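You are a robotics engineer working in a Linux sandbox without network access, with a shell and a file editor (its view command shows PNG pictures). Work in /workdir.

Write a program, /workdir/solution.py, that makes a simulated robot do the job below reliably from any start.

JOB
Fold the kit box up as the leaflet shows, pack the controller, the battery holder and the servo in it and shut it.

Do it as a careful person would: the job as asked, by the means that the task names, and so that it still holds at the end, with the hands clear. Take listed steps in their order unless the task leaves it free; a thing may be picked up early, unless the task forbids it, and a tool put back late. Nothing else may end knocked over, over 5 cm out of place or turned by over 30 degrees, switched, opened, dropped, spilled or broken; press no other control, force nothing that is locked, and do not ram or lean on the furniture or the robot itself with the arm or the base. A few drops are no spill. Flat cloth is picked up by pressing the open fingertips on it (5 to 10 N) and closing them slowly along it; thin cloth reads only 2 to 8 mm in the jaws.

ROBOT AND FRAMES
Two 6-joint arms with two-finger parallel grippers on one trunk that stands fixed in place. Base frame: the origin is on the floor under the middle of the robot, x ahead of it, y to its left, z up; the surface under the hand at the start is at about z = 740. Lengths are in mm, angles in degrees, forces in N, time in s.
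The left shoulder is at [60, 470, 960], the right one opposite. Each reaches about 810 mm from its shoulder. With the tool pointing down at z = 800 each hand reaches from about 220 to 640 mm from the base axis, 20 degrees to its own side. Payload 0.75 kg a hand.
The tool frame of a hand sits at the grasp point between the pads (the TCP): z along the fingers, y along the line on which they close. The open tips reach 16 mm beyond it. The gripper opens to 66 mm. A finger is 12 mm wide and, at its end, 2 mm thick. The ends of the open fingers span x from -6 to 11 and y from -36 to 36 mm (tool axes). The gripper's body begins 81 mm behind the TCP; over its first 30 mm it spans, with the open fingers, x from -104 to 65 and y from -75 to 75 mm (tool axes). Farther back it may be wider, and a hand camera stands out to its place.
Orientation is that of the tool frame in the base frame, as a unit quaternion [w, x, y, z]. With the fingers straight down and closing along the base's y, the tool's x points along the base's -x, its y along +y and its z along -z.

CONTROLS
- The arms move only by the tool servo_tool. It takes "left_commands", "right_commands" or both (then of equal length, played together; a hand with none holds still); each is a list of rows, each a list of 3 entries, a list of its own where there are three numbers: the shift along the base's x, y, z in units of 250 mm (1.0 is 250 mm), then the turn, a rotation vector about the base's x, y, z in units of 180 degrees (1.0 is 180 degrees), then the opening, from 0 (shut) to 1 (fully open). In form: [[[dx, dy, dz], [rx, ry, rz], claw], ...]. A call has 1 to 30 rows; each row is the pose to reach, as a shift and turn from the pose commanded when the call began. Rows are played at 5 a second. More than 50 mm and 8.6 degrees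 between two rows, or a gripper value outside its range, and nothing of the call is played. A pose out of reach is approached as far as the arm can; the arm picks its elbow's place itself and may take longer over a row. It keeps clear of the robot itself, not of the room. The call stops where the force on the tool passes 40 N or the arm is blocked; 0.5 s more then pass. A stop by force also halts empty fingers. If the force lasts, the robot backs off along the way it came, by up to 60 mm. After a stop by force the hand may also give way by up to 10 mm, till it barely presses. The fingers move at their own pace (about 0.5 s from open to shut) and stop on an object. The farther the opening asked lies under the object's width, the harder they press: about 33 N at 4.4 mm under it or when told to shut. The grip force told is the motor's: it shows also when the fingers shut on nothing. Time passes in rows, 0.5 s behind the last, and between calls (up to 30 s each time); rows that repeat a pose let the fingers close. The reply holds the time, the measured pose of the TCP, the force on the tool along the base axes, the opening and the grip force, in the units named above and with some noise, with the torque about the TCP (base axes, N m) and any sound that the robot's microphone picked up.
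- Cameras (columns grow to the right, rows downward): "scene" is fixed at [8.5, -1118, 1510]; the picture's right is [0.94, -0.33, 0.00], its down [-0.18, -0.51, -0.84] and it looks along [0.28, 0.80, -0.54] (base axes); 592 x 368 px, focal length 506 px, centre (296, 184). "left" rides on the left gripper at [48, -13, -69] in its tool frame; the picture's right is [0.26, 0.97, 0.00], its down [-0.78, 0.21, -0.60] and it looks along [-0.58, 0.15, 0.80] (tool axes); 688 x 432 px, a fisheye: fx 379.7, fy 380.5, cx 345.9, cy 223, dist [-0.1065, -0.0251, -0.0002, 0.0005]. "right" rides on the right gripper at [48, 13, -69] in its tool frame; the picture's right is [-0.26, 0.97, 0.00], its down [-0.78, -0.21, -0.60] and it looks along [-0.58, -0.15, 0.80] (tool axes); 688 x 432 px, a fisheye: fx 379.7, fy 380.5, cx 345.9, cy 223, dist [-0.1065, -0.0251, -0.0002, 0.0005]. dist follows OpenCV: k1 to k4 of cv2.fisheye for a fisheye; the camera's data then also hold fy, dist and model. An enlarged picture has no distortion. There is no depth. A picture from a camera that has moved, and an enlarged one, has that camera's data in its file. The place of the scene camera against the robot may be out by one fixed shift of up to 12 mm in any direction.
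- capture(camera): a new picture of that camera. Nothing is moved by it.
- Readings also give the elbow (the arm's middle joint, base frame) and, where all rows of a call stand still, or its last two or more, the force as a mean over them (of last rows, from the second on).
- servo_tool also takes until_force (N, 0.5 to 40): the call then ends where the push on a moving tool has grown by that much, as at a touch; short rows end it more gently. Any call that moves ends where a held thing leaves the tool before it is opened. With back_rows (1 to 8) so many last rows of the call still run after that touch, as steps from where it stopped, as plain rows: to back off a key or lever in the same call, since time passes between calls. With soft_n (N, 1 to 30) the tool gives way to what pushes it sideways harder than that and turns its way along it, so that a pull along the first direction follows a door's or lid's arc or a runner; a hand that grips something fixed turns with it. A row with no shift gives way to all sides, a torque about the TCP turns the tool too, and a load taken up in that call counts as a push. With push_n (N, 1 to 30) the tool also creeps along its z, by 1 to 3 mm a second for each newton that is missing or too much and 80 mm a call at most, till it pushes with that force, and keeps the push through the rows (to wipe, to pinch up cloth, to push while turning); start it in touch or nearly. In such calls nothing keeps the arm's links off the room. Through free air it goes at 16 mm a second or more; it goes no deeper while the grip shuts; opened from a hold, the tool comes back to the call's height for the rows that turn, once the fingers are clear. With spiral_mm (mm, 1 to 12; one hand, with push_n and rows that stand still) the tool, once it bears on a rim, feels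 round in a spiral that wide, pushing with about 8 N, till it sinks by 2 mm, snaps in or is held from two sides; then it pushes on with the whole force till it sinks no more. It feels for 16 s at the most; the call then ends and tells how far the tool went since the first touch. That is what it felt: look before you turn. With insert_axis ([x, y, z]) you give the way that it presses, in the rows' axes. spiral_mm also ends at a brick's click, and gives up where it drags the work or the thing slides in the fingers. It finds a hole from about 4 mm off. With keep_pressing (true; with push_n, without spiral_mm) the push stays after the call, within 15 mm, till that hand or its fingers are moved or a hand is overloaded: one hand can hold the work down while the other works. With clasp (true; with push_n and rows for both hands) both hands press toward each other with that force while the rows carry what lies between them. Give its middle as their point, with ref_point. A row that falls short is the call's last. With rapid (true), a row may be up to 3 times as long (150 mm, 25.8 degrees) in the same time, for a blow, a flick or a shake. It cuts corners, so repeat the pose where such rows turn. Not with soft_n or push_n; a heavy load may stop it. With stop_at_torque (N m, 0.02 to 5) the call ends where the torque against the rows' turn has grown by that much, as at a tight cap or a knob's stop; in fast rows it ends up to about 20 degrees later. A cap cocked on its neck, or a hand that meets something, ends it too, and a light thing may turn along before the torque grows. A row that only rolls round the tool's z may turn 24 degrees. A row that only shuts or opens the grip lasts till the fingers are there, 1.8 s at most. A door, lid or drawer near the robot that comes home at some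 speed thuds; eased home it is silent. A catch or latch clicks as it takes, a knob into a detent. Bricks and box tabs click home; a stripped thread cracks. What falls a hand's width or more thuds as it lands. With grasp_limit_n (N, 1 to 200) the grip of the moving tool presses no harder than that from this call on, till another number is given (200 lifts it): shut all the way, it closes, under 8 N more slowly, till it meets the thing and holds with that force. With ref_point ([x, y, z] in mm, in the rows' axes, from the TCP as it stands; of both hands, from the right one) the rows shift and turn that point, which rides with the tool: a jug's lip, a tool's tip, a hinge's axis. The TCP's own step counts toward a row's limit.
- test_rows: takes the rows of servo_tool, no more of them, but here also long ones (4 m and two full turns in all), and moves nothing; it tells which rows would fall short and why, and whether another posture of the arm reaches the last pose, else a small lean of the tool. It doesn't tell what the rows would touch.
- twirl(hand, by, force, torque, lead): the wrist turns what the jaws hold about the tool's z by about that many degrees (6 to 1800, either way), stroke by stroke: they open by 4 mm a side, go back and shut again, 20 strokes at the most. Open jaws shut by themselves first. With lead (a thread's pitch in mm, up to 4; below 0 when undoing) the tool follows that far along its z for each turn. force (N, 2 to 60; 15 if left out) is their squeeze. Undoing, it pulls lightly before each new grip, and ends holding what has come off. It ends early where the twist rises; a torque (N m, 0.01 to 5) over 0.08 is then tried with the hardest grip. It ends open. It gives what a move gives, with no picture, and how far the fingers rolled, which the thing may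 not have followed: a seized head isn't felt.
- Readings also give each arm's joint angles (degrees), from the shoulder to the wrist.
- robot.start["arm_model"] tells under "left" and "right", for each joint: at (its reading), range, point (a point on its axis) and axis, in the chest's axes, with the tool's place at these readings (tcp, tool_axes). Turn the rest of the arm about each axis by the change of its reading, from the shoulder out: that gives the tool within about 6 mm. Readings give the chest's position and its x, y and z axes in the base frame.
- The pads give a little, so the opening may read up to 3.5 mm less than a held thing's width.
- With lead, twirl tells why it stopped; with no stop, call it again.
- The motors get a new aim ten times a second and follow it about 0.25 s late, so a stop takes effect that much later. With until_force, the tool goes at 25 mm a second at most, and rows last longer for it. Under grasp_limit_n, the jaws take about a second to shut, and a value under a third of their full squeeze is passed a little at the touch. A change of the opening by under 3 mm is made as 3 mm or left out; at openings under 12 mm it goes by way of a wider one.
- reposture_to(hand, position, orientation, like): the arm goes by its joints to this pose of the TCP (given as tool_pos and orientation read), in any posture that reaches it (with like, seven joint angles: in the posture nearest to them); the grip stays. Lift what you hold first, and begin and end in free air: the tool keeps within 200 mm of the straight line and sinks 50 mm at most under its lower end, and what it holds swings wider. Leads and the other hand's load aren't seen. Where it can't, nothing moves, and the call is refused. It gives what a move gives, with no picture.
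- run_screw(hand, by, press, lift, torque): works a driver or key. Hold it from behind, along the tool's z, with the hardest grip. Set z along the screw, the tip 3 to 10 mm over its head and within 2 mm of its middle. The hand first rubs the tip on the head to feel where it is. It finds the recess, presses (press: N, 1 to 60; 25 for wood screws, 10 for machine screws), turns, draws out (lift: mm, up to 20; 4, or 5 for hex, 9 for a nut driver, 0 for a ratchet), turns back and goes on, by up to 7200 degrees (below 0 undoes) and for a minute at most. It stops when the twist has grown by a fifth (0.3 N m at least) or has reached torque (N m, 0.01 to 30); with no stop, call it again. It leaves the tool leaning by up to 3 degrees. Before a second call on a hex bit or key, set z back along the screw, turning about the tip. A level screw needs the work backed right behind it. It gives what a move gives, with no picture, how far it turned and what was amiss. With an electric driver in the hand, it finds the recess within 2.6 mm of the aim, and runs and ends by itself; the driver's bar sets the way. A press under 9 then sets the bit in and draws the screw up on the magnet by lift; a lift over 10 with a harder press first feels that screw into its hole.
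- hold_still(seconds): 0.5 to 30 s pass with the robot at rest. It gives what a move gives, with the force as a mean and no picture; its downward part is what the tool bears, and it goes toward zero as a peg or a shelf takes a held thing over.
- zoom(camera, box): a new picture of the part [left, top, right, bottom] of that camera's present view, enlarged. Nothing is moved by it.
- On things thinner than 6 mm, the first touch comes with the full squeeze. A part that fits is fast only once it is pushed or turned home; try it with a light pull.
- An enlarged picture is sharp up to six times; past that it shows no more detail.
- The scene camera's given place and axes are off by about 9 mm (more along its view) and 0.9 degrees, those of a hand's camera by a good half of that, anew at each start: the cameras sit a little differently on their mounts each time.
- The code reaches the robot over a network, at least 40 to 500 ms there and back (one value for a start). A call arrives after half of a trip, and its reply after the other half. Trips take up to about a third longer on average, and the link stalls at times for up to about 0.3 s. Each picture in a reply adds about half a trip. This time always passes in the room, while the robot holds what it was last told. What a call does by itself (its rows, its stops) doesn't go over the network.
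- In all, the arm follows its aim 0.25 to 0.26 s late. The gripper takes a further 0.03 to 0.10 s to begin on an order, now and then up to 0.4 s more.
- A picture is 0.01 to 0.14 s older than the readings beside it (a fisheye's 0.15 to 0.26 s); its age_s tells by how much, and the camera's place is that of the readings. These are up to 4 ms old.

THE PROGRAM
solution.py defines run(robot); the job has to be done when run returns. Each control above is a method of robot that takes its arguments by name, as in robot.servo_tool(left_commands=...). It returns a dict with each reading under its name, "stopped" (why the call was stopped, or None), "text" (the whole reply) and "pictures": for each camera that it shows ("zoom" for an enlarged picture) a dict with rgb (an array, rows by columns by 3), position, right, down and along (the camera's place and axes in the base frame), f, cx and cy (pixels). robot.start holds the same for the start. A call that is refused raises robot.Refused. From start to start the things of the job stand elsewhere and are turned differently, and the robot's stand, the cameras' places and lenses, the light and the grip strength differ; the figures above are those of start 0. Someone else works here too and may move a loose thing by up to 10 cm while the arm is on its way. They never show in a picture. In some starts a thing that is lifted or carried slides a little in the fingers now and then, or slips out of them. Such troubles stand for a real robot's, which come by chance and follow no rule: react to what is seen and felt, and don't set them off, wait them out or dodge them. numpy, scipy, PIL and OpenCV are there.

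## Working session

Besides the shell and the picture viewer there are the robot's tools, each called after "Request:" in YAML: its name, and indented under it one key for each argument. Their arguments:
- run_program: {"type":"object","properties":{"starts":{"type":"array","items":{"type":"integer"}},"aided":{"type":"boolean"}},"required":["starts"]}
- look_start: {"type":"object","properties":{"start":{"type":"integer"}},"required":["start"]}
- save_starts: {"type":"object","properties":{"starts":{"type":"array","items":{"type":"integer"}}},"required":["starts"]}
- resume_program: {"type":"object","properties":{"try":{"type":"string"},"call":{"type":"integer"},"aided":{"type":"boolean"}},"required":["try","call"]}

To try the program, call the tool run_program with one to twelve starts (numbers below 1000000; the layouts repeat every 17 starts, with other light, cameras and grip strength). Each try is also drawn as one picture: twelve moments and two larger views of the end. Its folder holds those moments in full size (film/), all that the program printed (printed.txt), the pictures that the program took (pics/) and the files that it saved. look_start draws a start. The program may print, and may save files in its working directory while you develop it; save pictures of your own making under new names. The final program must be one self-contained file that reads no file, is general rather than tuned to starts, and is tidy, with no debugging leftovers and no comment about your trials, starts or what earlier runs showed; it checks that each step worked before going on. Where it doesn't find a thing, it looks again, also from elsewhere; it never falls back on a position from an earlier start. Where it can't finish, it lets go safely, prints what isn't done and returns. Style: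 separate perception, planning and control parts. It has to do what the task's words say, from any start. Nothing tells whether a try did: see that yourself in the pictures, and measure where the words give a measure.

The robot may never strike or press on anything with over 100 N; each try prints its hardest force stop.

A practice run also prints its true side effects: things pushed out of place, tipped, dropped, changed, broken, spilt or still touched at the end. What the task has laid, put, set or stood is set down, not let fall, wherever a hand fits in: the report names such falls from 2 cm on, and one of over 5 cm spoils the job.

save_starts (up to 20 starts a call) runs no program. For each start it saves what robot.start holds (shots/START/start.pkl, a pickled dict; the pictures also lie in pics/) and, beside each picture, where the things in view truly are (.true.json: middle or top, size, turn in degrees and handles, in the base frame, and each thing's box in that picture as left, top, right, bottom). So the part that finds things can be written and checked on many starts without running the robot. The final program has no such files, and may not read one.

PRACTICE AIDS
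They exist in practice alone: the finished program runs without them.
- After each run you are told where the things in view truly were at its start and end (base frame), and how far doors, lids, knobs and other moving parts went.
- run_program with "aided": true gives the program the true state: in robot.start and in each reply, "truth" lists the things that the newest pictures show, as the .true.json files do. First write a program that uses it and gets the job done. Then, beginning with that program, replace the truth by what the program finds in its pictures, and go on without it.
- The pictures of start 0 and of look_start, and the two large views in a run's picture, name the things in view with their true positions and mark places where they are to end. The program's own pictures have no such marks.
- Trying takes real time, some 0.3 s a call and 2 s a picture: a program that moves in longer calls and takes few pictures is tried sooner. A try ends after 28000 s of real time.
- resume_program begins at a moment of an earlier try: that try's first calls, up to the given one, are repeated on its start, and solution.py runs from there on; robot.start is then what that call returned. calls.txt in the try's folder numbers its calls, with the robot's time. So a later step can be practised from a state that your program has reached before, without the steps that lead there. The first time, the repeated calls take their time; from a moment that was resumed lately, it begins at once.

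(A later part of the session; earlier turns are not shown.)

```bash
cd /workdir && wc -l src/*.py && cat src/d_planning.py
```

```text
  312 src/a_model.py
  160 src/b_perception.py
  106 src/b_things.py
  255 src/b_tracking.py
  172 src/c_control.py
  339 src/d_planning.py
  533 src/e_job.py
 1877 total


# ----------------------------------------------------------------------------------------
# Planning: paths of the hands, in the box frame unless said otherwise
# ----------------------------------------------------------------------------------------

ALONG_U, ALONG_V = np.eye(3)[:2]
NO_PUSH = np.zeros(3)


def attitude(yaw, lean_u=0.0, lean_v=0.0):
    """A hand that points down and leans towards +u and +v. At yaw 0 it closes along v and its
    camera looks towards +u."""
    pitch, roll, _ = np.array([lean_u, lean_v, 0.0]) @ about_z(yaw)
    return about_z(yaw) @ about_x(-roll) @ about_y(pitch) @ DOWN


def tip(point, R, opening, speed=BRISK, finger=None, push=NO_PUSH):
    """A waypoint with the fingertips' lowest corner at the height of a point and their middle over
    it; with finger, a direction, only the fingertip on that side counts."""
    sides = [-1, 1] if finger is None else [np.sign(R[:, 1] @ finger)]
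    middle = R @ [0, np.mean(sides) * opening / 2, 0]
    lowest = min(R[2] @ [x, s * (opening / 2 + y), 0] for s in sides for x in (-4.8, 5.0) for y in (0, 2.35))
    return Waypoint(Pose(np.subtract(point, [middle[0], middle[1], lowest]), R), opening, speed, np.asarray(push, float))


def placed(frame, path):
    """A path given in a frame, in that frame's parent."""
    return [point._replace(pose=frame @ point.pose, push=frame.R @ point.push) for point in path]


def lifted(point, by, speed=BRISK):
    return Waypoint(point.pose.shifted(by * UP), point.opening, speed)


def dwell(point, seconds):
    return [point] * round(seconds * ROWS_PER_SECOND)


def transit(arm, target, height):
    """In the base frame: up to a height over the table, across and down to the target. The hand
    turns as it would by its joints, which keeps them within their ranges."""
    start, end = (pose.shifted(UP * max(0, TABLE_Z + height - pose.p[2])) for pose in (arm.goal, target.pose))
    first, last = arm.calibration.joints(start), arm.calibration.joints(end)
    count = 1 + int(np.abs(last - first).max() / 35)
    across = [Pose(start.p + part * (end.p - start.p), arm.calibration.hand(first + part * (last - first)).R)
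              for part in np.arange(1, count + 1) / count]
    path = [Waypoint(start, arm.opening, FAST)] * int(start.p[2] > arm.goal.p[2])
    return path + [Waypoint(pose, target.opening, FAST) for pose in across + [target.pose] * int(end.p[2] > target.pose.p[2])]


def carry(grip, start, end):
    """In the base frame: the path of a hand that holds the box by a grip from one place to another."""
    count = 1 + int(abs(end[2] - start[2]) / 8)
    return [placed(on_table(start + part * (end - start)), [grip])[0] for part in np.arange(count + 1) / count]


def strain(arm, path, other, room):
    """How ill a path in the base frame suits an arm: by its reach, its wrist's ranges, and nearness to
    the platform, to the leaflet and to the other hand, which stands at a waypoint."""
    q = np.unwrap([arm.calibration.joints(point.pose) for point in path], period=360, axis=0)
    hull = np.vstack([point.pose.apply(hand_hull(round(point.opening))) for point in path])
    reach = max(np.linalg.norm(point.pose.apply(-WRIST_TO_TIP) - shoulder(arm.side)) for point in path)
    platform = np.maximum(hull[:, 0] - PLATFORM_EDGE, hull[:, 2] - PLATFORM_TOP).min()
    hands = cKDTree(other.pose.apply(hand_hull(round(other.opening)))).query(hull, distance_upper_bound=45)[0].min()
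    excess = [(reach - 490) / 22, (30 - q[:, 4].min()) / 6, (q[:, 4].max() - 108) / 4, (np.abs(q[:, 5]).max() - 150) / 3,
              (28 - platform) / 5, (5 - room.clearance(hull).min()) / 5, (45 - hands) / 10]
    return (np.maximum(0, excess) ** 2).sum() + abs(q[0, 5] - arm.q[5]) / 200


def station(wish, angles, room, fingers=()):
    """The place for the box that is most like the wished one, yet keeps it and the given points
    for fingers off the leaflet. The near back corner must keep away from the robot."""
    frames = panel_frames(angles)
    points = np.vstack([frames[name].apply(RIMS.points[RIMS.panel == k][::2]) for k, name in enumerate(HINGES)] + list(fingers))
    corner = [-HALF_WIDTH, -HALF_DEPTH, 0]

    def cost(place):
        box = on_table(place)
        overlap = max(0, 5 - room.clearance(box.apply(points)).min())
        nearer = (on_table(wish).apply(corner) - box.apply(corner))[0]
        return (overlap / 2) ** 2 + (nearer / 8) ** 2 + ((place[2] - wish[2]) / 5) ** 2

    return min((np.add(wish, [shift, -HALF_WIDTH * sin(turned), turned]) for shift in np.arange(-80.0, 1, 4) for turned in range(-8, 15, 2)), key=cost)


def leaning(yaws, leans_u=(0,), leans_v=(0,), slack_u=20):
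    """Choices (yaw, lean_u, lean_v) with a cost that grows away from the first of each lean."""
    return [((yaw, u, v), ((u - leans_u[0]) / slack_u) ** 2 + ((v - leans_v[0]) / 20) ** 2)
            for yaw in yaws for u in leans_u for v in leans_v]


def press(point, R, force=9.0):
    """Shut fingers come down on a point and stay pressing."""
    down = tip(point, R, 0, SLOW, push=-force * UP)
    return [lifted(down, 10, FAST), lifted(down, 1, SLOW), down]


HOLD_ENDS = {"left": press((0, 115, CARD), attitude(75, -8, 20)), "right": press((0, -115, CARD), attitude(-75, 0, -10))}
HOLD_FLOOR = {"left": press((0, 70, CARD), attitude(75, -8, 25), 11), "right": press((0, -35, CARD), attitude(-80, 0, -30), 12)}
SLIT_V, SLIT_U, EAR_WIDTH = -99.0, 94.7, 44.5


def slit_pinch(s, yaw, roll, lean):
    """One fingertip slides over the back wall into the slit beside the back ear while the other
    closes in on the ear's outer edge."""
    down = tip((s * 89, SLIT_V, 0), attitude(yaw, s * roll, lean), 62, SLOW, -s * ALONG_U, -4.5 * UP)
    return [lifted(down, 10), lifted(down, 2, SLOW), down] + [
        down._replace(opening=opening, push=down.push - (62 - opening) / 8 * UP)
        for opening in (58.5, 55, 51.5, 51.5, 48, 48, 48, 44.5, 44.5, 44.5, 44.5, 41, 41, 41)]


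def pinched_side(s, yaw, lean, angle, push=0.0, opening=41):
    """The hand that pinches the back ear, with the side at an angle."""
    return tip((s * SLIT_U, SLIT_V, angle / 22), attitude(yaw, -s * angle, lean), max(opening, EAR_WIDTH), 1.5 * BRISK,
               -s * ALONG_U, -push * UP)._replace(opening=opening)


def start_side(s, yaw, lean):
    """Tips the pinched side up so that it keeps an angle. The finger leaves the slit upright, or it would jam."""
    loose = pinched_side(s, yaw, lean, 0, opening=58)
    return [pinched_side(s, yaw, lean, angle, push=2) for angle in (0, 24, 38, 51, 20)] + [loose, lifted(loose, 40)]


def fold_over(s, R):
    """The outer finger goes down past the edge of a side that has been started, and pushes it far over,
    so that it springs back to upright; then the finger comes back with it."""
    crease, outward = np.array([s * HALF_WIDTH, -50, 2]), s * ALONG_U

    def at(angle, force):
        return tip(crease + 43 * (cos(angle) * outward + sin(angle) * UP), R, FULL_OPENING, BRISK, outward,
                   force * (cos(angle) * UP - sin(angle) * outward))

    beside = [tip(crease + (WALL + 6) * outward + height * UP, R, FULL_OPENING, finger=outward) for height in (55, 3)]
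    there = [at(angle, np.interp(angle, [120, 155], [2, 7])) for angle in np.linspace(12, 157 + 2 * s, 10)]
    back = [at(angle, 0) for angle in np.linspace(130, 76, 4)]
    return beside + there, back + [lifted(back[-1], 25)]


def swing_ear(s, end, top, yaw, lean_u, lean_v):
    """The fingers straddle the ear at one end (1 front, -1 back) of an upright side, turn with it to an angle
    and go back. They push low down and sink all the way, which keeps the side upright."""
    def at(angle, height):
        along = np.array([-s * sin(angle), end * cos(angle), 0])
        turned = np.interp(angle, [-50, 95], [-20, 95])
        R = attitude(yaw + s * end * turned, lean_u, lean_v)
        return tip([s * HALF_WIDTH, end * EAR_CREASE, height] + 47 * along, R, 46, 1.5 * BRISK,
                   [s * cos(turned), end * sin(turned), 0])

    there = [at(angle, np.interp(angle, [30, top], [19, 12])) for angle in np.linspace(-50, top, 11)]
    back = [at(angle, np.interp(angle, [95, top], [8, 12])) for angle in np.linspace(top, 95, 4)]
    clear = back[-1]._replace(pose=back[-1].pose.shifted([0, 16 * end, 0]))
    return [lifted(there[0], 45)] + there, back[1:] + [clear, lifted(clear, 62, FAST)._replace(opening=FULL_OPENING)]


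def tip_tray(side_angle, top, R):
    """A hand takes the near side and tips the tray up about the back crease and part of the way back."""
    grip = tip((-HALF_WIDTH - 34 * cos(side_angle), 55, 34), about_y(side_angle - 90) @ R, 30, SLOW)
    crease = PANELS["back"].crease
    arc = [Waypoint(Pose(crease + about_x(angle) @ (grip.pose.p - crease), grip.pose.R), 0, BRISK,
                    about_x(angle + 15) @ UP * angle / 16)
           for angle in (0, *np.linspace(0, top, 6), top, top, *np.linspace(top, 12, 5))]
    loose = arc[-1]._replace(opening=30)
    return [lifted(grip, 35), grip] + dwell(arc[0], 0.6) + arc + dwell(loose, 0.6) + [lifted(loose, 40)]


def roll_point(front, rolled, radius):
    """A point on the inner wall's outside, with the front wall at one angle and the rest rolled over it by another."""
    top = min(0.67 * rolled, 90)
    frames = panel_frames({**dict.fromkeys(HINGES, 0), "front": front, "top": top, "inner": rolled - top})
    return frames["inner"].apply([0, INNER_CREASE + radius, 0])


def raise_front():
    """The outer finger goes under the inner wall's end, stands the front wall up and comes back."""
    def at(front, rolled, radius):
        return tip(roll_point(front, rolled, radius), attitude(0, 0, 35), FULL_OPENING, BRISK, ALONG_V)

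    beside = at(2, 0, 64)
    under = [lifted(beside, 60), beside, at(3, 0, 38)]
    there = [at(front, 4 + front / 8, np.interp(front, [4, 55], [38, 32])) for front in np.linspace(12, 86, 7)]
    return under, there + there[-2:-5:-1]


def roll_in(front, rolled):
    """The inner finger takes the inner wall round and down while the outer one comes up behind the front wall."""
    def at(front, rolled, clear=0.0):
        point = roll_point(front, rolled, 34) + clear * ALONG_V
        lean = np.interp(front + rolled, [90, 150, 200, 260], [35, 18, 14, 0])
        behind = HALF_DEPTH + np.interp(rolled, [100, 130], [26, 1])
        opening = np.interp(rolled, [20, 90], [45, FULL_OPENING]) if rolled < 100 else (behind - point[1]) / cos(lean)
        push = np.interp(rolled, [15, 40, 100, 170], [0, 6, 5, 0])
        return tip(point, attitude(0, -10, lean), min(opening, FULL_OPENING), SLOW, -ALONG_V, -push * UP)

    slack = 17 * max(0.0, sin(79 - front - rolled))
    start = at(front, rolled, slack + 14)
    rise = [at(front + part * (86 - front), rolled + part * 14, slack * (1 - part))._replace(speed=BRISK)
            for part in np.linspace(0, 1, 5)]
    return [lifted(start, 30), start] + rise + [at(87, angle) for angle in np.linspace(min(rolled + 28, 145), 145, 11)]


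WALL_V, WALL_THICKNESS = 83.0, 8.4
ACROSS_WALL = attitude(0, -10, 0)
SQUARE_WALL = press((0, WALL_V, 54), ACROSS_WALL, 14)


def bite_wall():
    """The jaws shut on the rolled wall, open, sink to its foot and shut again."""
    def at(inner, height, outer=HALF_DEPTH + 1.5):
        return tip((0, inner, height), ACROSS_WALL, outer - inner, SLOW, -ALONG_V)

    shut = dwell(tip((0, WALL_V, 12), ACROSS_WALL, 0, SLOW), 0.6)
    return ([at(62, 15), at(66, 13), at(74, 13)] + shut + dwell(at(55, 13, 100), 0.8)
            + [at(58, 12), at(64, 12), at(72, 12)] + shut)


def seat_wall():
    """With a light grip on the double wall: down, so that its tabs go into the slots; then up and away."""
    shut = tip((0, WALL_V, 12), ACROSS_WALL, 0, SLOW)
    down = tip((0, WALL_V, 7), ACROSS_WALL, 0, CREEP, push=-7 * UP)
    return dwell(shut, 0.6) + dwell(down, 0.8) + [lifted(shut, -3)] + let_go(lifted(shut, -2), 30, 58)


def close_on(grip, height):
    """The fingers come down round a thing, settle and shut."""
    return [lifted(grip, height, FAST)] + dwell(grip, 0.6) + dwell(grip._replace(opening=0), 0.6)


def hold_front(R):
    return close_on(tip((0, WALL_V, 25), R, 36), 42)


def hold_side(s, v, angle, R):
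    return close_on(tip((s * (HALF_WIDTH + 30 * cos(angle)), v, 30), R, 36), 38)


def let_go(grip, opening, height=45):
    loose = grip._replace(opening=opening, push=NO_PUSH)
    return dwell(loose, 0.4) + [lifted(loose, height)]


PACKING = {"battery holder": (-35, 27), "servo": (42, 27), "controller": (0, -41)}
PARKING_Y = 262.0
GRIP_CHOICES = [((yaw, pitch, roll), (pitch / 20) ** 2 + (roll / 5) ** 2)
                for yaw in (0, 180) for pitch in (0, 12, -12, 24, -24, 35, -35) for roll in (0, 7, -7, 14, -14, 20, -20)]


def part_grip(part, yaw, pitch, roll):
    """In a part's frame: the open hand round it."""
    return tip((0, 0, 6 - abs(roll) / 5), attitude(yaw, pitch, roll), min(part.width + 20, FULL_OPENING), BRISK)


def parking_spot(place, others, room):
    """A bare spot in easy reach of the left hand, beside the box's ways and clear of the other parts."""
    spots = room.bare_spots(48)[:, :2]
    reach = np.linalg.norm(spots - shoulder(SIDES["left"])[:2], axis=1)
    cost = np.linalg.norm(spots - place[:2], axis=1) + 3 * np.maximum(0, np.abs(reach - 400) - 100)
    fit = (spots[:, 1] > PARKING_Y) & (spots[:, 0] > PLATFORM_EDGE + 110) & (reach < 570)
    for other in others:
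        fit &= np.linalg.norm(spots - other[:2], axis=1) > 98
    if not fit.any():
        raise Failed("there is no bare spot on the table")
    return spots[fit][cost[fit].argmin()]


def view_towards(point, yaw, height):
    """The open hand, with its fingertips at a height and its camera aimed at a point."""
    back = 0.72 * (height + 85 - point[2]) - 48
    return tip([point[0] - back * cos(yaw), point[1] - back * sin(yaw), height], attitude(yaw), FULL_OPENING, FAST)


def view_of(grip):
    """From where the camera shows all that is to be gripped."""
    return Waypoint(grip.pose @ Pose([15, 0, -75]), FULL_OPENING, FAST)


def on_tab(tab, R, angle, roll, opening, speed=BRISK, clear=0.0):
    """On the flat lid: the outer finger bears on the edge of a tab, 21 mm up from its tip."""
    panel, axis = PANELS[tab], fold_axis(tab)
    edge = panel.crease - 18 * abs(panel.outward[0]) * ALONG_V + turn(angle * axis) @ panel.outward * WING
    point = edge + turn(roll * axis) @ (-21 * UP - (2 + opening / 2) * panel.outward) + clear * panel.outward
    return Waypoint(Pose(point, turn(roll * axis) @ R), opening, speed)


def catch_tab(tab, angle, R):
    """With the lid off the table: the outer finger slants under the tab's edge, and the jaws shut while it
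    follows the edge upwards. A tab that stands up already is just pinched."""
    at = partial(on_tab, tab, R)
    if angle > 35:
        roll = max(angle - 85, -22)
        around = at(angle, roll, 40, clear=18)
        return [lifted(around, 50), around] + dwell(at(roll + 85, roll, 0, SLOW), 0.6)
    beside = at(0, -28, 60, clear=20)
    return [lifted(beside, 90), beside, at(0, -28, 42, SLOW, -3), at(0, -28, 38, SLOW, -3), at(15, -26, 24, CREEP, -3),
            at(33, -24, 14, SLOW, -2), at(63, -22, 0, SLOW), at(63, -22, 0)]


def roll_tab(tab, top, R):
    """The pinched tab is taken over to an angle; then back, and let go."""
    def pinched(angle):
        return on_tab(tab, R, angle, angle - 85, 0, 1.5 * BRISK)

    loose = pinched(0.6 * top)._replace(opening=40)
    return ([pinched(angle) for angle in np.linspace(85, top, 4)],
            [pinched(0.8 * top), pinched(0.6 * top), loose, loose, lifted(loose, 60)._replace(opening=FULL_OPENING)])


def crease_wing(wing, R):
    """With the lid on the table and a wing pinched and rolled over: the jaws open and the outer fingertip
    presses the wing flat. Then the hand lets it come up."""
    panel, axis = PANELS[wing], fold_axis(wing)

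    def at(angle, radius, roll, opening, force, speed=BRISK):
        point = panel.crease - 18 * ALONG_V + turn(angle * axis) @ (radius * panel.outward - CARD / 2 * UP)
        return tip(point, turn(roll * axis) @ R, opening, speed, panel.outward, -force * UP)

    back = [at(150, 27, -8, 55, 1), at(120, 27, -8, 55, 0), at(75, 27, -8, FULL_OPENING, 0)]
    return ([at(132, 22, 35, 20, 2, SLOW), at(136, 23, 10, 35, 5), at(150, 26, -8, 50, 8), at(174, 28, -8, 50, 13, SLOW)],
            back + [lifted(back[-1], 55)])


def tilted(grip, angle):
    """The hand that holds the front wall, with the tray tilted about its front edge."""
    pivot = PANELS["floor"].crease
    return grip._replace(pose=Pose(pivot + about_x(-angle) @ (grip.pose.p - pivot), about_x(-angle) @ grip.pose.R))


def behind_lid(back, lid, opening, floor=0.0, clear=0.0, speed=2 * BRISK, push=NO_PUSH):
    """The rear fingertip on the outside of the lid, near the flap, with the hinges at these angles."""
    frame = panel_frames({**dict.fromkeys(HINGES, 0), "floor": floor, "back": back, "lid": lid})["lid"]
    return tip(frame.apply([0, -LID_CREASE - 135, -clear]), attitude(0, -8, -35), opening, speed, -ALONG_V, push)


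def shoehorn():
    """Shut fingers slant over the front wall into the box, so that the flap slides in along them;
    then they are drawn out."""
    down = tip((0, 72, 48), attitude(0, 0, 42), 0, SLOW, push=-5 * UP)
    return ([lifted(down, 15), lifted(down, 2, SLOW), down],
            [Waypoint(down.pose @ Pose(-45 * UP), 0, SLOW), Waypoint(down.pose @ Pose(-100 * UP), FULL_OPENING, FAST)])
```

```bash
cd /workdir && cat src/e_job.py
```

```text
# ----------------------------------------------------------------------------------------
# Job: looking, moving and holding, as all steps need them
# ----------------------------------------------------------------------------------------

BASE = on_table((0, 0, 0))
REST = {"left": tip((400, 115, 75), attitude(71, -8, 25), FULL_OPENING),
        "right": tip((370, -310, 130), attitude(70, 0, -10), FULL_OPENING)}
FULL_SQUEEZE = 200


def apart(place, other):
    """How far two places differ, in mm; a degree counts as 2.5 mm."""
    return np.abs(np.subtract(place[:3], other[:3]) * [1, 1, 2.5]).max()


class Bench:
    """The robot at its table, with what it knows of the things there."""

    def __init__(self, robot):
        self.robot = robot
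        self.calibrations = {name: Calibration(name, robot.start) for name in SIDES}
        self.motion = Motion(robot, self.calibrations)
        self.arms = self.motion.arms
        self.tracker, self.room, self.parts = Tracker(self.calibrations), Room(), {}
        self.front_grip = None
        for name in SIDES:
            self.calibrations[name].seat_camera(Picture(name, robot.start["pictures"][name]))

    def picture(self, camera):
        picture = Picture(camera, self.robot.capture(camera=camera)["pictures"][camera])
        if camera in SIDES and not self.calibrations[camera].seated and self.arms[camera].width > FULL_OPENING - 1:
            self.calibrations[camera].seat_camera(picture)
        return picture

    def look(self, hand):
        return self.tracker.update(self.picture(hand))

    def confirm(self, hand):
        """A last look before touching: the box must still be where the hand's way was planned for."""
        expected = self.tracker.place
        self.look(hand)
        if apart(expected, self.tracker.place) > 20:
            raise Failed("the box has moved")

    def measure(self, hinge, hand):
        """A hinge's angle, from where the hand is or else from other sides."""
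        frames = panel_frames(self.tracker.angles)
        middle = frames[hinge].apply(PANELS[hinge].outline.mean(0))
        choices = [((yaw,), -2 * abs(about_z(yaw)[:, 0] @ frames[hinge].R[:, 2])) for yaw in range(0, 360, 45)]
        self.look(hand)
        while self.tracker.doubt(hinge) > 4:
            if len(choices) < 5:
                raise Failed(f"the {hinge} does not show")
            best = self.choose(hand, lambda yaw: [view_towards(middle, yaw, middle[2] + 95)], choices)
            choices = [choice for choice in choices if choice[0] != best]
            self.go(100, **{hand: view_towards(middle, *best, middle[2] + 95)})
            self.look(hand)
        return self.tracker.angles[hinge]

    def jostled(self):
        self.tracker.moved(self.tracker.place, 4)

    def do(self, frame=None, squeeze=FULL_SQUEEZE, **paths):
        """Follow paths that are given in the box frame or in another."""
        self.motion.play({name: placed(frame or self.tracker.box, path) for name, path in paths.items()}, grasp_limit_n=squeeze)

    def go(self, height=70, frame=None, **targets):
        """Through free air, at a height or above it, to waypoints."""
        targets = {name: placed(frame or self.tracker.box, [target])[0] for name, target in targets.items()}
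        paths = {name: transit(self.arms[name], target, height) for name, target in targets.items() if not self.is_at(name, target, 1)}
        if paths:
            self.motion.play(paths, free=True)

    def is_at(self, hand, point, tolerance):
        arm = self.arms[hand]
        return np.abs(np.r_[arm.goal.twist_to(point.pose), arm.opening - point.opening, arm.push - point.push]).max() < tolerance

    def rest(self, hand):
        """The hand's resting place in the box frame."""
        return placed(self.tracker.box.inverse() @ BASE, [REST[hand]])[0]

    def strain(self, hand, path, frame=None, other=None):
        """The path's strain while the other hand stays or goes to a waypoint in the box frame."""
        idle = self.arms[OTHER[hand]]
        other = placed(self.tracker.box, [other])[0] if other else Waypoint(idle.goal, idle.opening, FAST)
        return strain(self.arms[hand], placed(frame or self.tracker.box, path), other, self.room)

    def choose(self, hand, plan, choices, frame=None, other=None):
        """The choice whose path, plan(*choice), suits the hand best."""
        return min(choices, key=lambda choice: choice[1] + self.strain(hand, plan(*choice[0]), frame, other))[0]

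    def best_attitude(self, hand, plan, choices, frame=None, other=None):
        return attitude(*self.choose(hand, lambda *lean: plan(attitude(*lean)), choices, frame, other))

    def hold_down(self, hand, hold, **targets):
        """One hand presses on the box, unless it does so already, while the other goes to a waypoint."""
        if self.is_at(hand, placed(self.tracker.box, hold)[-1], 7):
            self.go(**targets)
        else:
            self.go(**{hand: hold[0]}, **targets)
            self.do(**{hand: hold})

    def hold_front(self):
        """The left hand takes the double front wall, unless it has it already."""
        if self.front_grip is None:
            path = hold_front(self.best_attitude("left", hold_front, leaning((0,), (-10, 0, -20))))
            self.go(left=path[0]._replace(opening=FULL_OPENING))
            self.confirm("left")
            self.front_grip = self.grip("left", path, WALL_THICKNESS)
        return self.front_grip

    def grip(self, hand, path, width, frame=None, squeeze=FULL_SQUEEZE):
        """Follow a path that shuts on a thing of a width; gives the grip at the height where it took hold."""
        arm = self.arms[hand]
        self.do(frame, squeeze, **{hand: path})
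        if not max(1, width - 4.5) < arm.width < width + 4.5:
            raise Failed(f"the {hand} hand has shut on {arm.width:.0f} mm, not on {width:.0f} mm")
        return lifted(path[-1], arm.pose.p[2] - arm.goal.p[2])

    def release_front(self):
        if self.front_grip is not None:
            grip, self.front_grip = self.front_grip, None
            self.do(left=let_go(grip, 30, 42))

    def carry_box(self, hand, grip, place):
        """Slide the box, held by a grip, to a place."""
        if apart(place, self.tracker.place) > 6:
            self.motion.play({hand: carry(grip, self.tracker.place, place)})
            self.tracker.moved(place, 6)

    def back_off(self):
        """Both hands loosen their hold and rise clear of the box."""
        self.front_grip = None
        for name, arm in self.arms.items():
            for rise in (15, 15, 100):
                loose = Waypoint(arm.pose, min(arm.width + 20, FULL_OPENING), BRISK)
                if loose.pose.p[2] < TABLE_Z + 70 or rise == 100:
                    with suppress(Failed):
                        self.motion.play({name: let_go(loose, loose.opening, np.clip(TABLE_Z + 150 - loose.pose.p[2], 5, rise))})
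        self.tracker.moved(self.tracker.place, 12)


# ----------------------------------------------------------------------------------------
# Job: the steps. Each starts from what is seen and raises Failed unless it has worked.
# ----------------------------------------------------------------------------------------

FOLDING_PLACE, PACKING_PLACE, SHUTTING_PLACE = (400, -55, -4), (400, 85, -4), (380, -30, -8)
TAB_PLACES = {"far wing": (392, -48, -14), "near wing": (400, -48, -2), "flap": (400, -48, -2)}
SEARCH_POINTS = ((360, 300), (510, 280), (370, 130), (520, 120), (350, -10), (500, -10), (620, 220), (430, 420))
PART_SQUEEZE = 20
ATTEMPTS = 4


def require(condition, complaint):
    if not condition:
        raise Failed(complaint)


class Job(Bench):
    def steps(self):
        return [("find the box", self.survey),
                *[(f"get the {name} out of the way", partial(self.clear_away, name)) for name in PARTS],
                ("raise one side", partial(self.raise_sides, 1)),
                ("raise the other side", partial(self.raise_sides, 2)),
                *[(f"fold in the {ear_name(s, end)}", partial(self.fold_ear, s, end)) for end in (-1, 1) for s in (-1, 1)],
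                ("roll in the front wall", self.fold_front),
                *[(f"fold up the {tab}", partial(self.fold_tab, tab)) for tab in TAB_PLACES],
                *[(f"pack the {name}", partial(self.pack, name)) for name in PACKING],
                ("shut the lid", self.shut_lid)]

    def attempt(self, title, step):
        for _ in range(ATTEMPTS):
            try:
                step()
                return True
            except Failed as trouble:
                print(f"Could not {title}: {trouble}.")
                self.back_off()
                with suppress(Failed):
                    self.look_round()
        return False

    def look_round(self):
        """Both hands look at the box from their resting places."""
        self.go(150, BASE, left=view_towards((400, 0, 0), -70, 150), right=view_towards((400, -160, 0), 70, 150))
        for hand in SIDES:
            self.look(hand)

    def survey(self):
        """Finds the flat box and, from several views of it, calibrates the arms and maps the table."""
        scene = self.picture("scene")
        self.tracker.moved(locate_box(scene, scene.told, self.tracker.angles, FOLDING_PLACE, np.arange(-180, 180, 6)), 30)
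        y = self.tracker.place[1]
        left, pictures = max(y + 170, 20), []
        for views in ((((300, left - 20, 150), (-45, 0, 0)), ((300, y - 160, 150), (45, 0, 0))),
                      (((420, left + 30, 120), (-115, 5, 20)), ((440, y - 180, 120), (120, 10, -15))),
                      (((360, left, 110), (-90, 0, 10)), ((360, y - 130, 110), (80, 0, -5)))):
            self.go(0, BASE, **{hand: tip(point, attitude(*lean), FULL_OPENING) for hand, (point, lean) in zip(SIDES, views)})
            for picture in map(self.picture, SIDES):
                if self.calibrations[picture.camera].seated and self.tracker.update(picture):
                    pictures.append(picture)
        require(all(sum(picture.camera == hand for picture in pictures) > 1 for hand in SIDES), "it does not show")
        self.room.add_blank(self.tracker.box)
        for picture in pictures:
            self.scan(picture)

    # The parts

    def scan(self, picture):
        """Note the bare table and the parts in a picture; gives the parts that it shows."""
        camera = self.calibrations[picture.camera].camera_of(picture)
        self.room.add(picture, camera)
        seen = {name: find_part(picture, camera, part) for name, part in PARTS.items()}
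        seen = {name: place for name, place in seen.items() if place is not None}
        self.parts.update(seen)
        return seen

    def search(self, wanted):
        """The left hand looks over the table until wanted() holds."""
        for turned, (x, y) in product((0, -70), SEARCH_POINTS):
            if wanted():
                return
            yaw = heading(*([x, y] - shoulder(SIDES["left"])[:2])) + turned
            self.go(100, BASE, left=view_towards((x, y, 0), yaw, 170), right=REST["right"])
            self.scan(self.picture("left"))
        require(wanted(), "it is nowhere to be seen")

    def view_part(self, name, place, grip):
        """The part's place as seen from close by, with its yaw counted as in the place expected."""
        self.go(75, on_table(place), left=view_of(grip))
        self.parts.pop(name, None)
        require(name in self.scan(self.picture("left")), "it is not where it was")
        seen = self.parts[name]
        return np.r_[seen[:2], place[2] + wrap(seen[2] - place[2], 180), seen[3]]

    def move_part(self, name, targets, height):
        """The left hand carries a part, with the fingertips at a height, to the one of targets() that
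        suits it best, sets it down and sees that it lies there."""
        part, left = PARTS[name], self.arms["left"]
        self.go(100, BASE, right=REST["right"])
        for _ in range(ATTEMPTS):
            expected = self.parts[name]
            grip = part_grip(part, *self.choose("left", lambda *lean: [part_grip(part, *lean)], GRIP_CHOICES, on_table(expected)))
            place = self.view_part(name, expected, grip)
            if apart(place, expected) < 25:
                break
        target = min(targets(), key=lambda spot: self.strain("left", [grip], on_table(spot)))
        held = self.grip("left", close_on(grip, 50), part.width, on_table(place), PART_SQUEEZE)
        del self.parts[name]
        try:
            self.go(height, on_table(target), left=lifted(held, 8))
        except Failed:
            target = place
            self.go(height, on_table(target), left=lifted(held, 8))
            raise
        finally:
            self.do(on_table(target), PART_SQUEEZE, left=dwell(held._replace(speed=SLOW, push=-2 * UP), 0.4))
        require(left.width > part.width - 8, "it has slipped out of the fingers")
        self.do(on_table(target), PART_SQUEEZE, left=let_go(held, part.width + 10, 25))
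        require(apart(self.view_part(name, target, grip), target) < 20, "it lies askew")

    def clear_away(self, name):
        """Moves a part that lies where the box is to be folded."""
        def targets():
            place, others = self.parts[name], [self.parts[other] for other in PARTS if other != name]
            return [(*parking_spot(place, others, self.room), place[2] + turned) for turned in range(-135, 136, 45)]

        self.search(lambda: len(self.parts) == len(PARTS) and self.room.has_shown(SEARCH_POINTS[:2]))
        if self.parts[name][1] < PARKING_Y - 20:
            self.move_part(name, targets, 44)

    def pack(self, name):
        def targets():
            spot = self.tracker.box.apply([*PACKING[name], 0])
            return [(*spot[:2], self.tracker.place[2] + turned, CARD) for turned in (0, 180)]

        place = station(PACKING_PLACE, self.tracker.angles, self.room)
        if apart(place, self.tracker.place) > 30:
            self.carry_box("left", lifted(self.hold_front(), 2), place)
        self.release_front()
        self.go(75, left=view_towards((0, 20, 0), -45, 110), right=self.rest("right"))
        self.jostled()
        require(self.look("left"), "the box does not show")
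        self.search(lambda: name in self.parts)
        self.move_part(name, targets, 72)

    # The tray

    def raise_sides(self, count):
        """Raises the side that is easier to get at, until so many stand."""
        angles = self.tracker.angles
        lying = [s for s in ACROSS if angles[side_name(s)] < 78]
        if len(lying) > 2 - count:
            s = min(lying, key=lambda s: self.plan_pinch(s)[0] - 1000 * (angles[side_name(s)] > 9))
            if angles[side_name(s)] <= 9:
                self.start_side(s)
            self.return_to_station()
            self.fold_side(s)

    def folding_place(self):
        flat = self.tracker.angles["far side"] < 60
        fingers = [(152, -50, 3)] if flat else [(134, v, 19) for v in (-115, 115)]
        return station(FOLDING_PLACE, self.tracker.angles, self.room, fingers)

    def plan_pinch(self, s):
        """Cost, yaw and lean of the right hand for pinching a back ear here and tipping it up at the folding place."""
        there, rest = on_table(self.folding_place()), self.rest("left")
        return min((own + self.strain("right", slit_pinch(s, yaw, roll, lean)[2:3], other=rest)
                    + self.strain("right", start_side(s, yaw, lean), there, rest), yaw, lean)
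                   for (yaw, roll, lean), own in leaning((90, -90), (1.3,), (0, -10, -20)))

    def fetch_by_ear(self, s):
        """The right hand pinches a flat back ear from edge to edge and slides the box to the folding place."""
        _, yaw, lean = self.plan_pinch(s)
        for roll in (1.5, 0.3, 2.7, -0.9):
            pinch = slit_pinch(s, yaw, roll, lean)
            self.go(right=lifted(pinch[0], 30), left=self.rest("left"))
            self.confirm("right")
            with suppress(Stopped):
                self.do(right=pinch)
            if abs(self.arms["right"].width - EAR_WIDTH) < 0.6:
                self.carry_box("right", lifted(pinched_side(s, yaw, lean, 0), 5), self.folding_place())
                return yaw, lean
            self.do(right=let_go(pinch[2], pinch[2].opening, 10))
            self.jostled()
        raise Failed("the fingers get no hold of the ear")

    def start_side(self, s):
        path = start_side(s, *self.fetch_by_ear(s))
        self.tracker.folded(side_name(s), 14, 7)
        self.tracker.folded(ear_name(s, -1), 0, 3)
        self.do(right=path)
        self.jostled()
        require(self.measure(side_name(s), "right") > 9, "it lies flat again")

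    def return_to_station(self):
        """Brings the box back to the folding place if it has got away from there."""
        place, angles = self.folding_place(), self.tracker.angles
        if apart(place, self.tracker.place) < 32:
            return
        standing = [s for s in ACROSS if angles[side_name(s)] > 60]
        if not standing:
            s = min(ACROSS, key=lambda s: angles[side_name(s)])
            self.do(right=let_go(pinched_side(s, *self.fetch_by_ear(s), 0), 58))
            return
        ways = [(hand, hold_side(s, -45 * side, angles[side_name(s)], attitude(yaw, 0, -20 * side)))
                for (hand, side), s, yaw in product(SIDES.items(), standing, (90, -90))]
        hand, path = min(ways, key=lambda way: sum(self.strain(*way, frame, self.rest(OTHER[way[0]])) for frame in (None, on_table(place))))
        self.go(**{hand: path[0], OTHER[hand]: lifted(self.rest(OTHER[hand]), 40)})
        grip = self.grip(hand, path, CARD)
        self.carry_box(hand, lifted(grip, 2), place)
        self.do(**{hand: let_go(grip, FULL_OPENING, 70)})
        self.look(hand)

    def fold_side(self, s):
        hold = HOLD_FLOOR["left"]
        leans = leaning((90, -90), (15 * s, 10 * s, 5 * s, 0), (0, -10, -20, -30), 6)
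        there, back = fold_over(s, self.best_attitude("right", lambda R: fold_over(s, R)[0], leans, other=hold[-1]))
        self.hold_down("left", hold, right=there[0])
        self.confirm("right")
        self.tracker.folded(side_name(s), 72, 25)
        for end in (-1, 1):
            self.tracker.folded(ear_name(s, end), -22, 10)
        self.do(right=there)
        self.robot.hold_still(seconds=8)
        self.do(right=back)
        self.jostled()
        require(self.measure(side_name(s), "right") >= 78, "it leans outwards")

    def fold_ear(self, s, end):
        self.return_to_station()
        hand, ear = "left" if end > 0 else "right", ear_name(s, end)
        hold = HOLD_ENDS[OTHER[hand]]
        plan = partial(swing_ear, s, end, 141 if end > 0 else 147)
        leans = leaning((-90, 90), (-10 * s,), (20 * end, 30 * end))
        there, back = plan(*self.choose(hand, lambda *lean: plan(*lean)[0], leans, other=hold[-1]))
        self.hold_down(OTHER[hand], hold, **{hand: there[0]})
        self.tracker.folded(ear, 75, 25)
        self.tracker.folded(side_name(s), self.tracker.angles[side_name(s)], 4)
        self.do(**{hand: there})
        self.robot.hold_still(seconds=6)
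        self.do(**{hand: back})
        self.jostled()
        require(self.measure(ear, hand) >= 70, "it springs open")

    def fold_front(self):
        self.return_to_station()
        if self.tracker.angles["front"] < 25:
            self.start_front()
        if self.tracker.angles["inner"] < 75:
            self.roll_front()
        self.go(0, left=SQUARE_WALL[0])
        self.do(left=SQUARE_WALL + [SQUARE_WALL[-1], SQUARE_WALL[0]])
        self.go(left=view_towards((0, WALL_V, 30), -30, 110), right=self.rest("right"))
        self.jostled()
        require(self.measure("front", "left") > 82, "it does not stay up")
        for hinge in TRAY_HINGES:
            self.tracker.folded(hinge, 90, 1)

    def start_front(self):
        """Tips the tray so that its front end stays off the table, and raises the front wall from below."""
        plan = partial(tip_tray, self.tracker.angles["near side"], 42)
        path = plan(self.best_attitude("left", plan, leaning((90, -90), (0,), (25, 15)), other=HOLD_ENDS["right"][-1]))
        self.hold_down("right", HOLD_ENDS["right"], left=path[0])
        self.tracker.folded("back", 9, 5)
        self.do(left=path, squeeze=5)
        under, up = raise_front()
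        self.go(110, left=under[0])
        self.do(left=under)
        self.go(40, right=lifted(HOLD_FLOOR["right"][0], 10))
        self.do(right=HOLD_FLOOR["right"])
        self.tracker.folded("front", 35, 20)
        self.do(left=up)
        self.go(0, left=roll_in(40, 0)[0]._replace(opening=FULL_OPENING))
        self.jostled()
        require(self.measure("front", "left") >= 25, "it lies flat again")

    def roll_front(self):
        angles, clicks = self.tracker.angles, self.motion.clicks
        path = roll_in(angles["front"], max(0, angles["top"] + angles["inner"]))
        self.hold_down("right", HOLD_FLOOR["right"], left=path[0])
        for hinge in ("front", "top", "inner"):
            self.tracker.folded(hinge, 45, 20)
        self.do(left=path + bite_wall())
        require(self.arms["left"].width < WALL_THICKNESS + 3, "the inner wall does not go in")
        self.do(right=[lifted(HOLD_FLOOR["right"][0], 28)])
        self.do(left=seat_wall(), squeeze=5)
        require(self.motion.clicks > clicks, "its tabs have not clicked home")
        for hinge, doubt in (("front", 15), ("top", 2), ("inner", 2)):
            self.tracker.folded(hinge, 90, doubt)

    # The lid

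    def tilt_tray(self, wish):
        """The left hand slides the tray to a place and tips it forward, which lifts the lid off the table."""
        grip = self.hold_front()
        self.carry_box("left", lifted(grip, 2), station(wish, self.tracker.angles, self.room))
        right = Waypoint(self.tracker.box.inverse() @ self.arms["right"].goal, FULL_OPENING, FAST)
        self.do(left=[grip._replace(push=-15 * UP), tilted(grip._replace(push=-15 * UP), 17)],
                right=[lifted(right, max(0, 165 - right.pose.p[2]), FAST)])
        self.tracker.folded("floor", 16, 2)
        self.tracker.folded("back", self.tracker.angles["back"], 3)

    def lid_frame(self, lowered=0.0):
        """The lid as it hangs, a little low to be safe, or on its way down to the table."""
        angles = self.tracker.angles
        angles["back"] -= 3
        return panel_frames({hinge: angle * (1 - lowered) for hinge, angle in angles.items()})["lid"]

    def lower_tray(self, **paths):
        self.do(left=[self.front_grip._replace(push=-10 * UP)], **paths)
        self.tracker.folded("floor", 0, 0.5)

    def fold_tab(self, tab):
        self.tilt_tray(TAB_PLACES[tab])
        leans = leaning((0,), (0, 10, 20)) if tab == "flap" else leaning((90,), (0,), (0, -10, 10, 20, -20))
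        catch, lid = partial(catch_tab, tab, self.tracker.angles[tab]), self.tracker.box @ self.lid_frame()
        catch = catch(self.best_attitude("right", lambda R: catch(R)[1:], leans, lid))
        self.go(165, lid, right=catch[0])
        self.confirm("right")
        self.tracker.folded(tab, 70, 28)
        self.do(right=placed(self.lid_frame(), catch))
        require(1 < self.arms["right"].width < 8, "the fingers have missed it")
        if tab == "flap":
            self.bend_flap(leans)
        else:
            self.crease_wing(tab, leans)
        self.tracker.folded("back", 0, 3)
        self.tracker.folded("lid", 0, 2)
        self.jostled()
        require(self.measure(tab, "right") >= (68 if tab == "flap" else 86), "it leans outwards")

    def bend_flap(self, leans):
        lid = self.tracker.box @ self.lid_frame()
        there, back = roll_tab("flap", 135, self.best_attitude("right", lambda R: roll_tab("flap", 135, R)[0], leans, lid))
        self.do(lid, right=there)
        self.robot.hold_still(seconds=8)
        self.do(lid, right=back)
        self.lower_tray()

    def crease_wing(self, wing, leans):
        R = self.best_attitude("right", lambda R: roll_tab(wing, 130, R)[0], leans)
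        over, (flat, back) = roll_tab(wing, 130, R)[0], crease_wing(wing, R)
        self.lower_tray(right=[placed(self.lid_frame(lowered), over)[0] for lowered in (0.3, 0.65, 1)] + over + flat + dwell(flat[-1], 1.6) + back)

    def shut_lid(self):
        grip = self.hold_front()
        self.tilt_tray(SHUTTING_PLACE)

        def under(out):
            angles = self.tracker.angles
            point = behind_lid(angles["back"], angles["lid"], FULL_OPENING, angles["floor"], 26)
            return point._replace(pose=point.pose.shifted(-out * ALONG_V))

        self.go(165, right=lifted(under(45), 60))
        self.confirm("right")
        self.do(right=[under(45), under(0)])
        self.lower_tray(right=[behind_lid(back, 0, FULL_OPENING) for back in (22, 37, 50, 62, 75, 88)] + [behind_lid(89, 10, FULL_OPENING)])
        self.tracker.folded("back", 60, 20)
        self.tracker.folded("lid", 40, 25)
        self.release_front()
        guide, away = shoehorn()
        self.go(0, left=guide[0])
        self.do(left=guide)
        self.lower_lid([behind_lid(89, lid, opening, speed=BRISK) for lid, opening in ((22, 66), (35, 66), (45, 30), (55, 0))], "wings")
        self.lower_lid([behind_lid(89, lid, 0, speed=SLOW) for lid in (65, 72, 78, 82)], "flap")
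        self.do(left=away)
        home = behind_lid(89, 90, 0, speed=SLOW)
        self.lower_lid([home, home._replace(push=-10 * UP)], "lid")
        self.robot.hold_still(seconds=8)
        self.do(right=[home, lifted(home, 20, SLOW)])
        self.go(left=view_towards((0, 50, 50), -60, 110), right=self.rest("right"))
        self.tracker.folded("back", 88, 2)
        self.tracker.folded("lid", 90, 20)
        self.jostled()
        self.look("left")
        require(self.tracker.angles["lid"] > 83, "it comes open again")

    def lower_lid(self, path, what):
        right = self.arms["right"]
        self.do(right=path)
        require(right.pose.p[2] - right.goal.p[2] < 13 - 9 * right.push.any(), f"the {what} would not go in")


def run(robot):
    job = Job(robot)
    steps = job.steps()
    while steps and job.attempt(*steps[0]):
        del steps[0]
    job.back_off()
    print("Not done: " + "; ".join(title for title, _ in steps) if steps else "The box is folded, packed and shut.")
```

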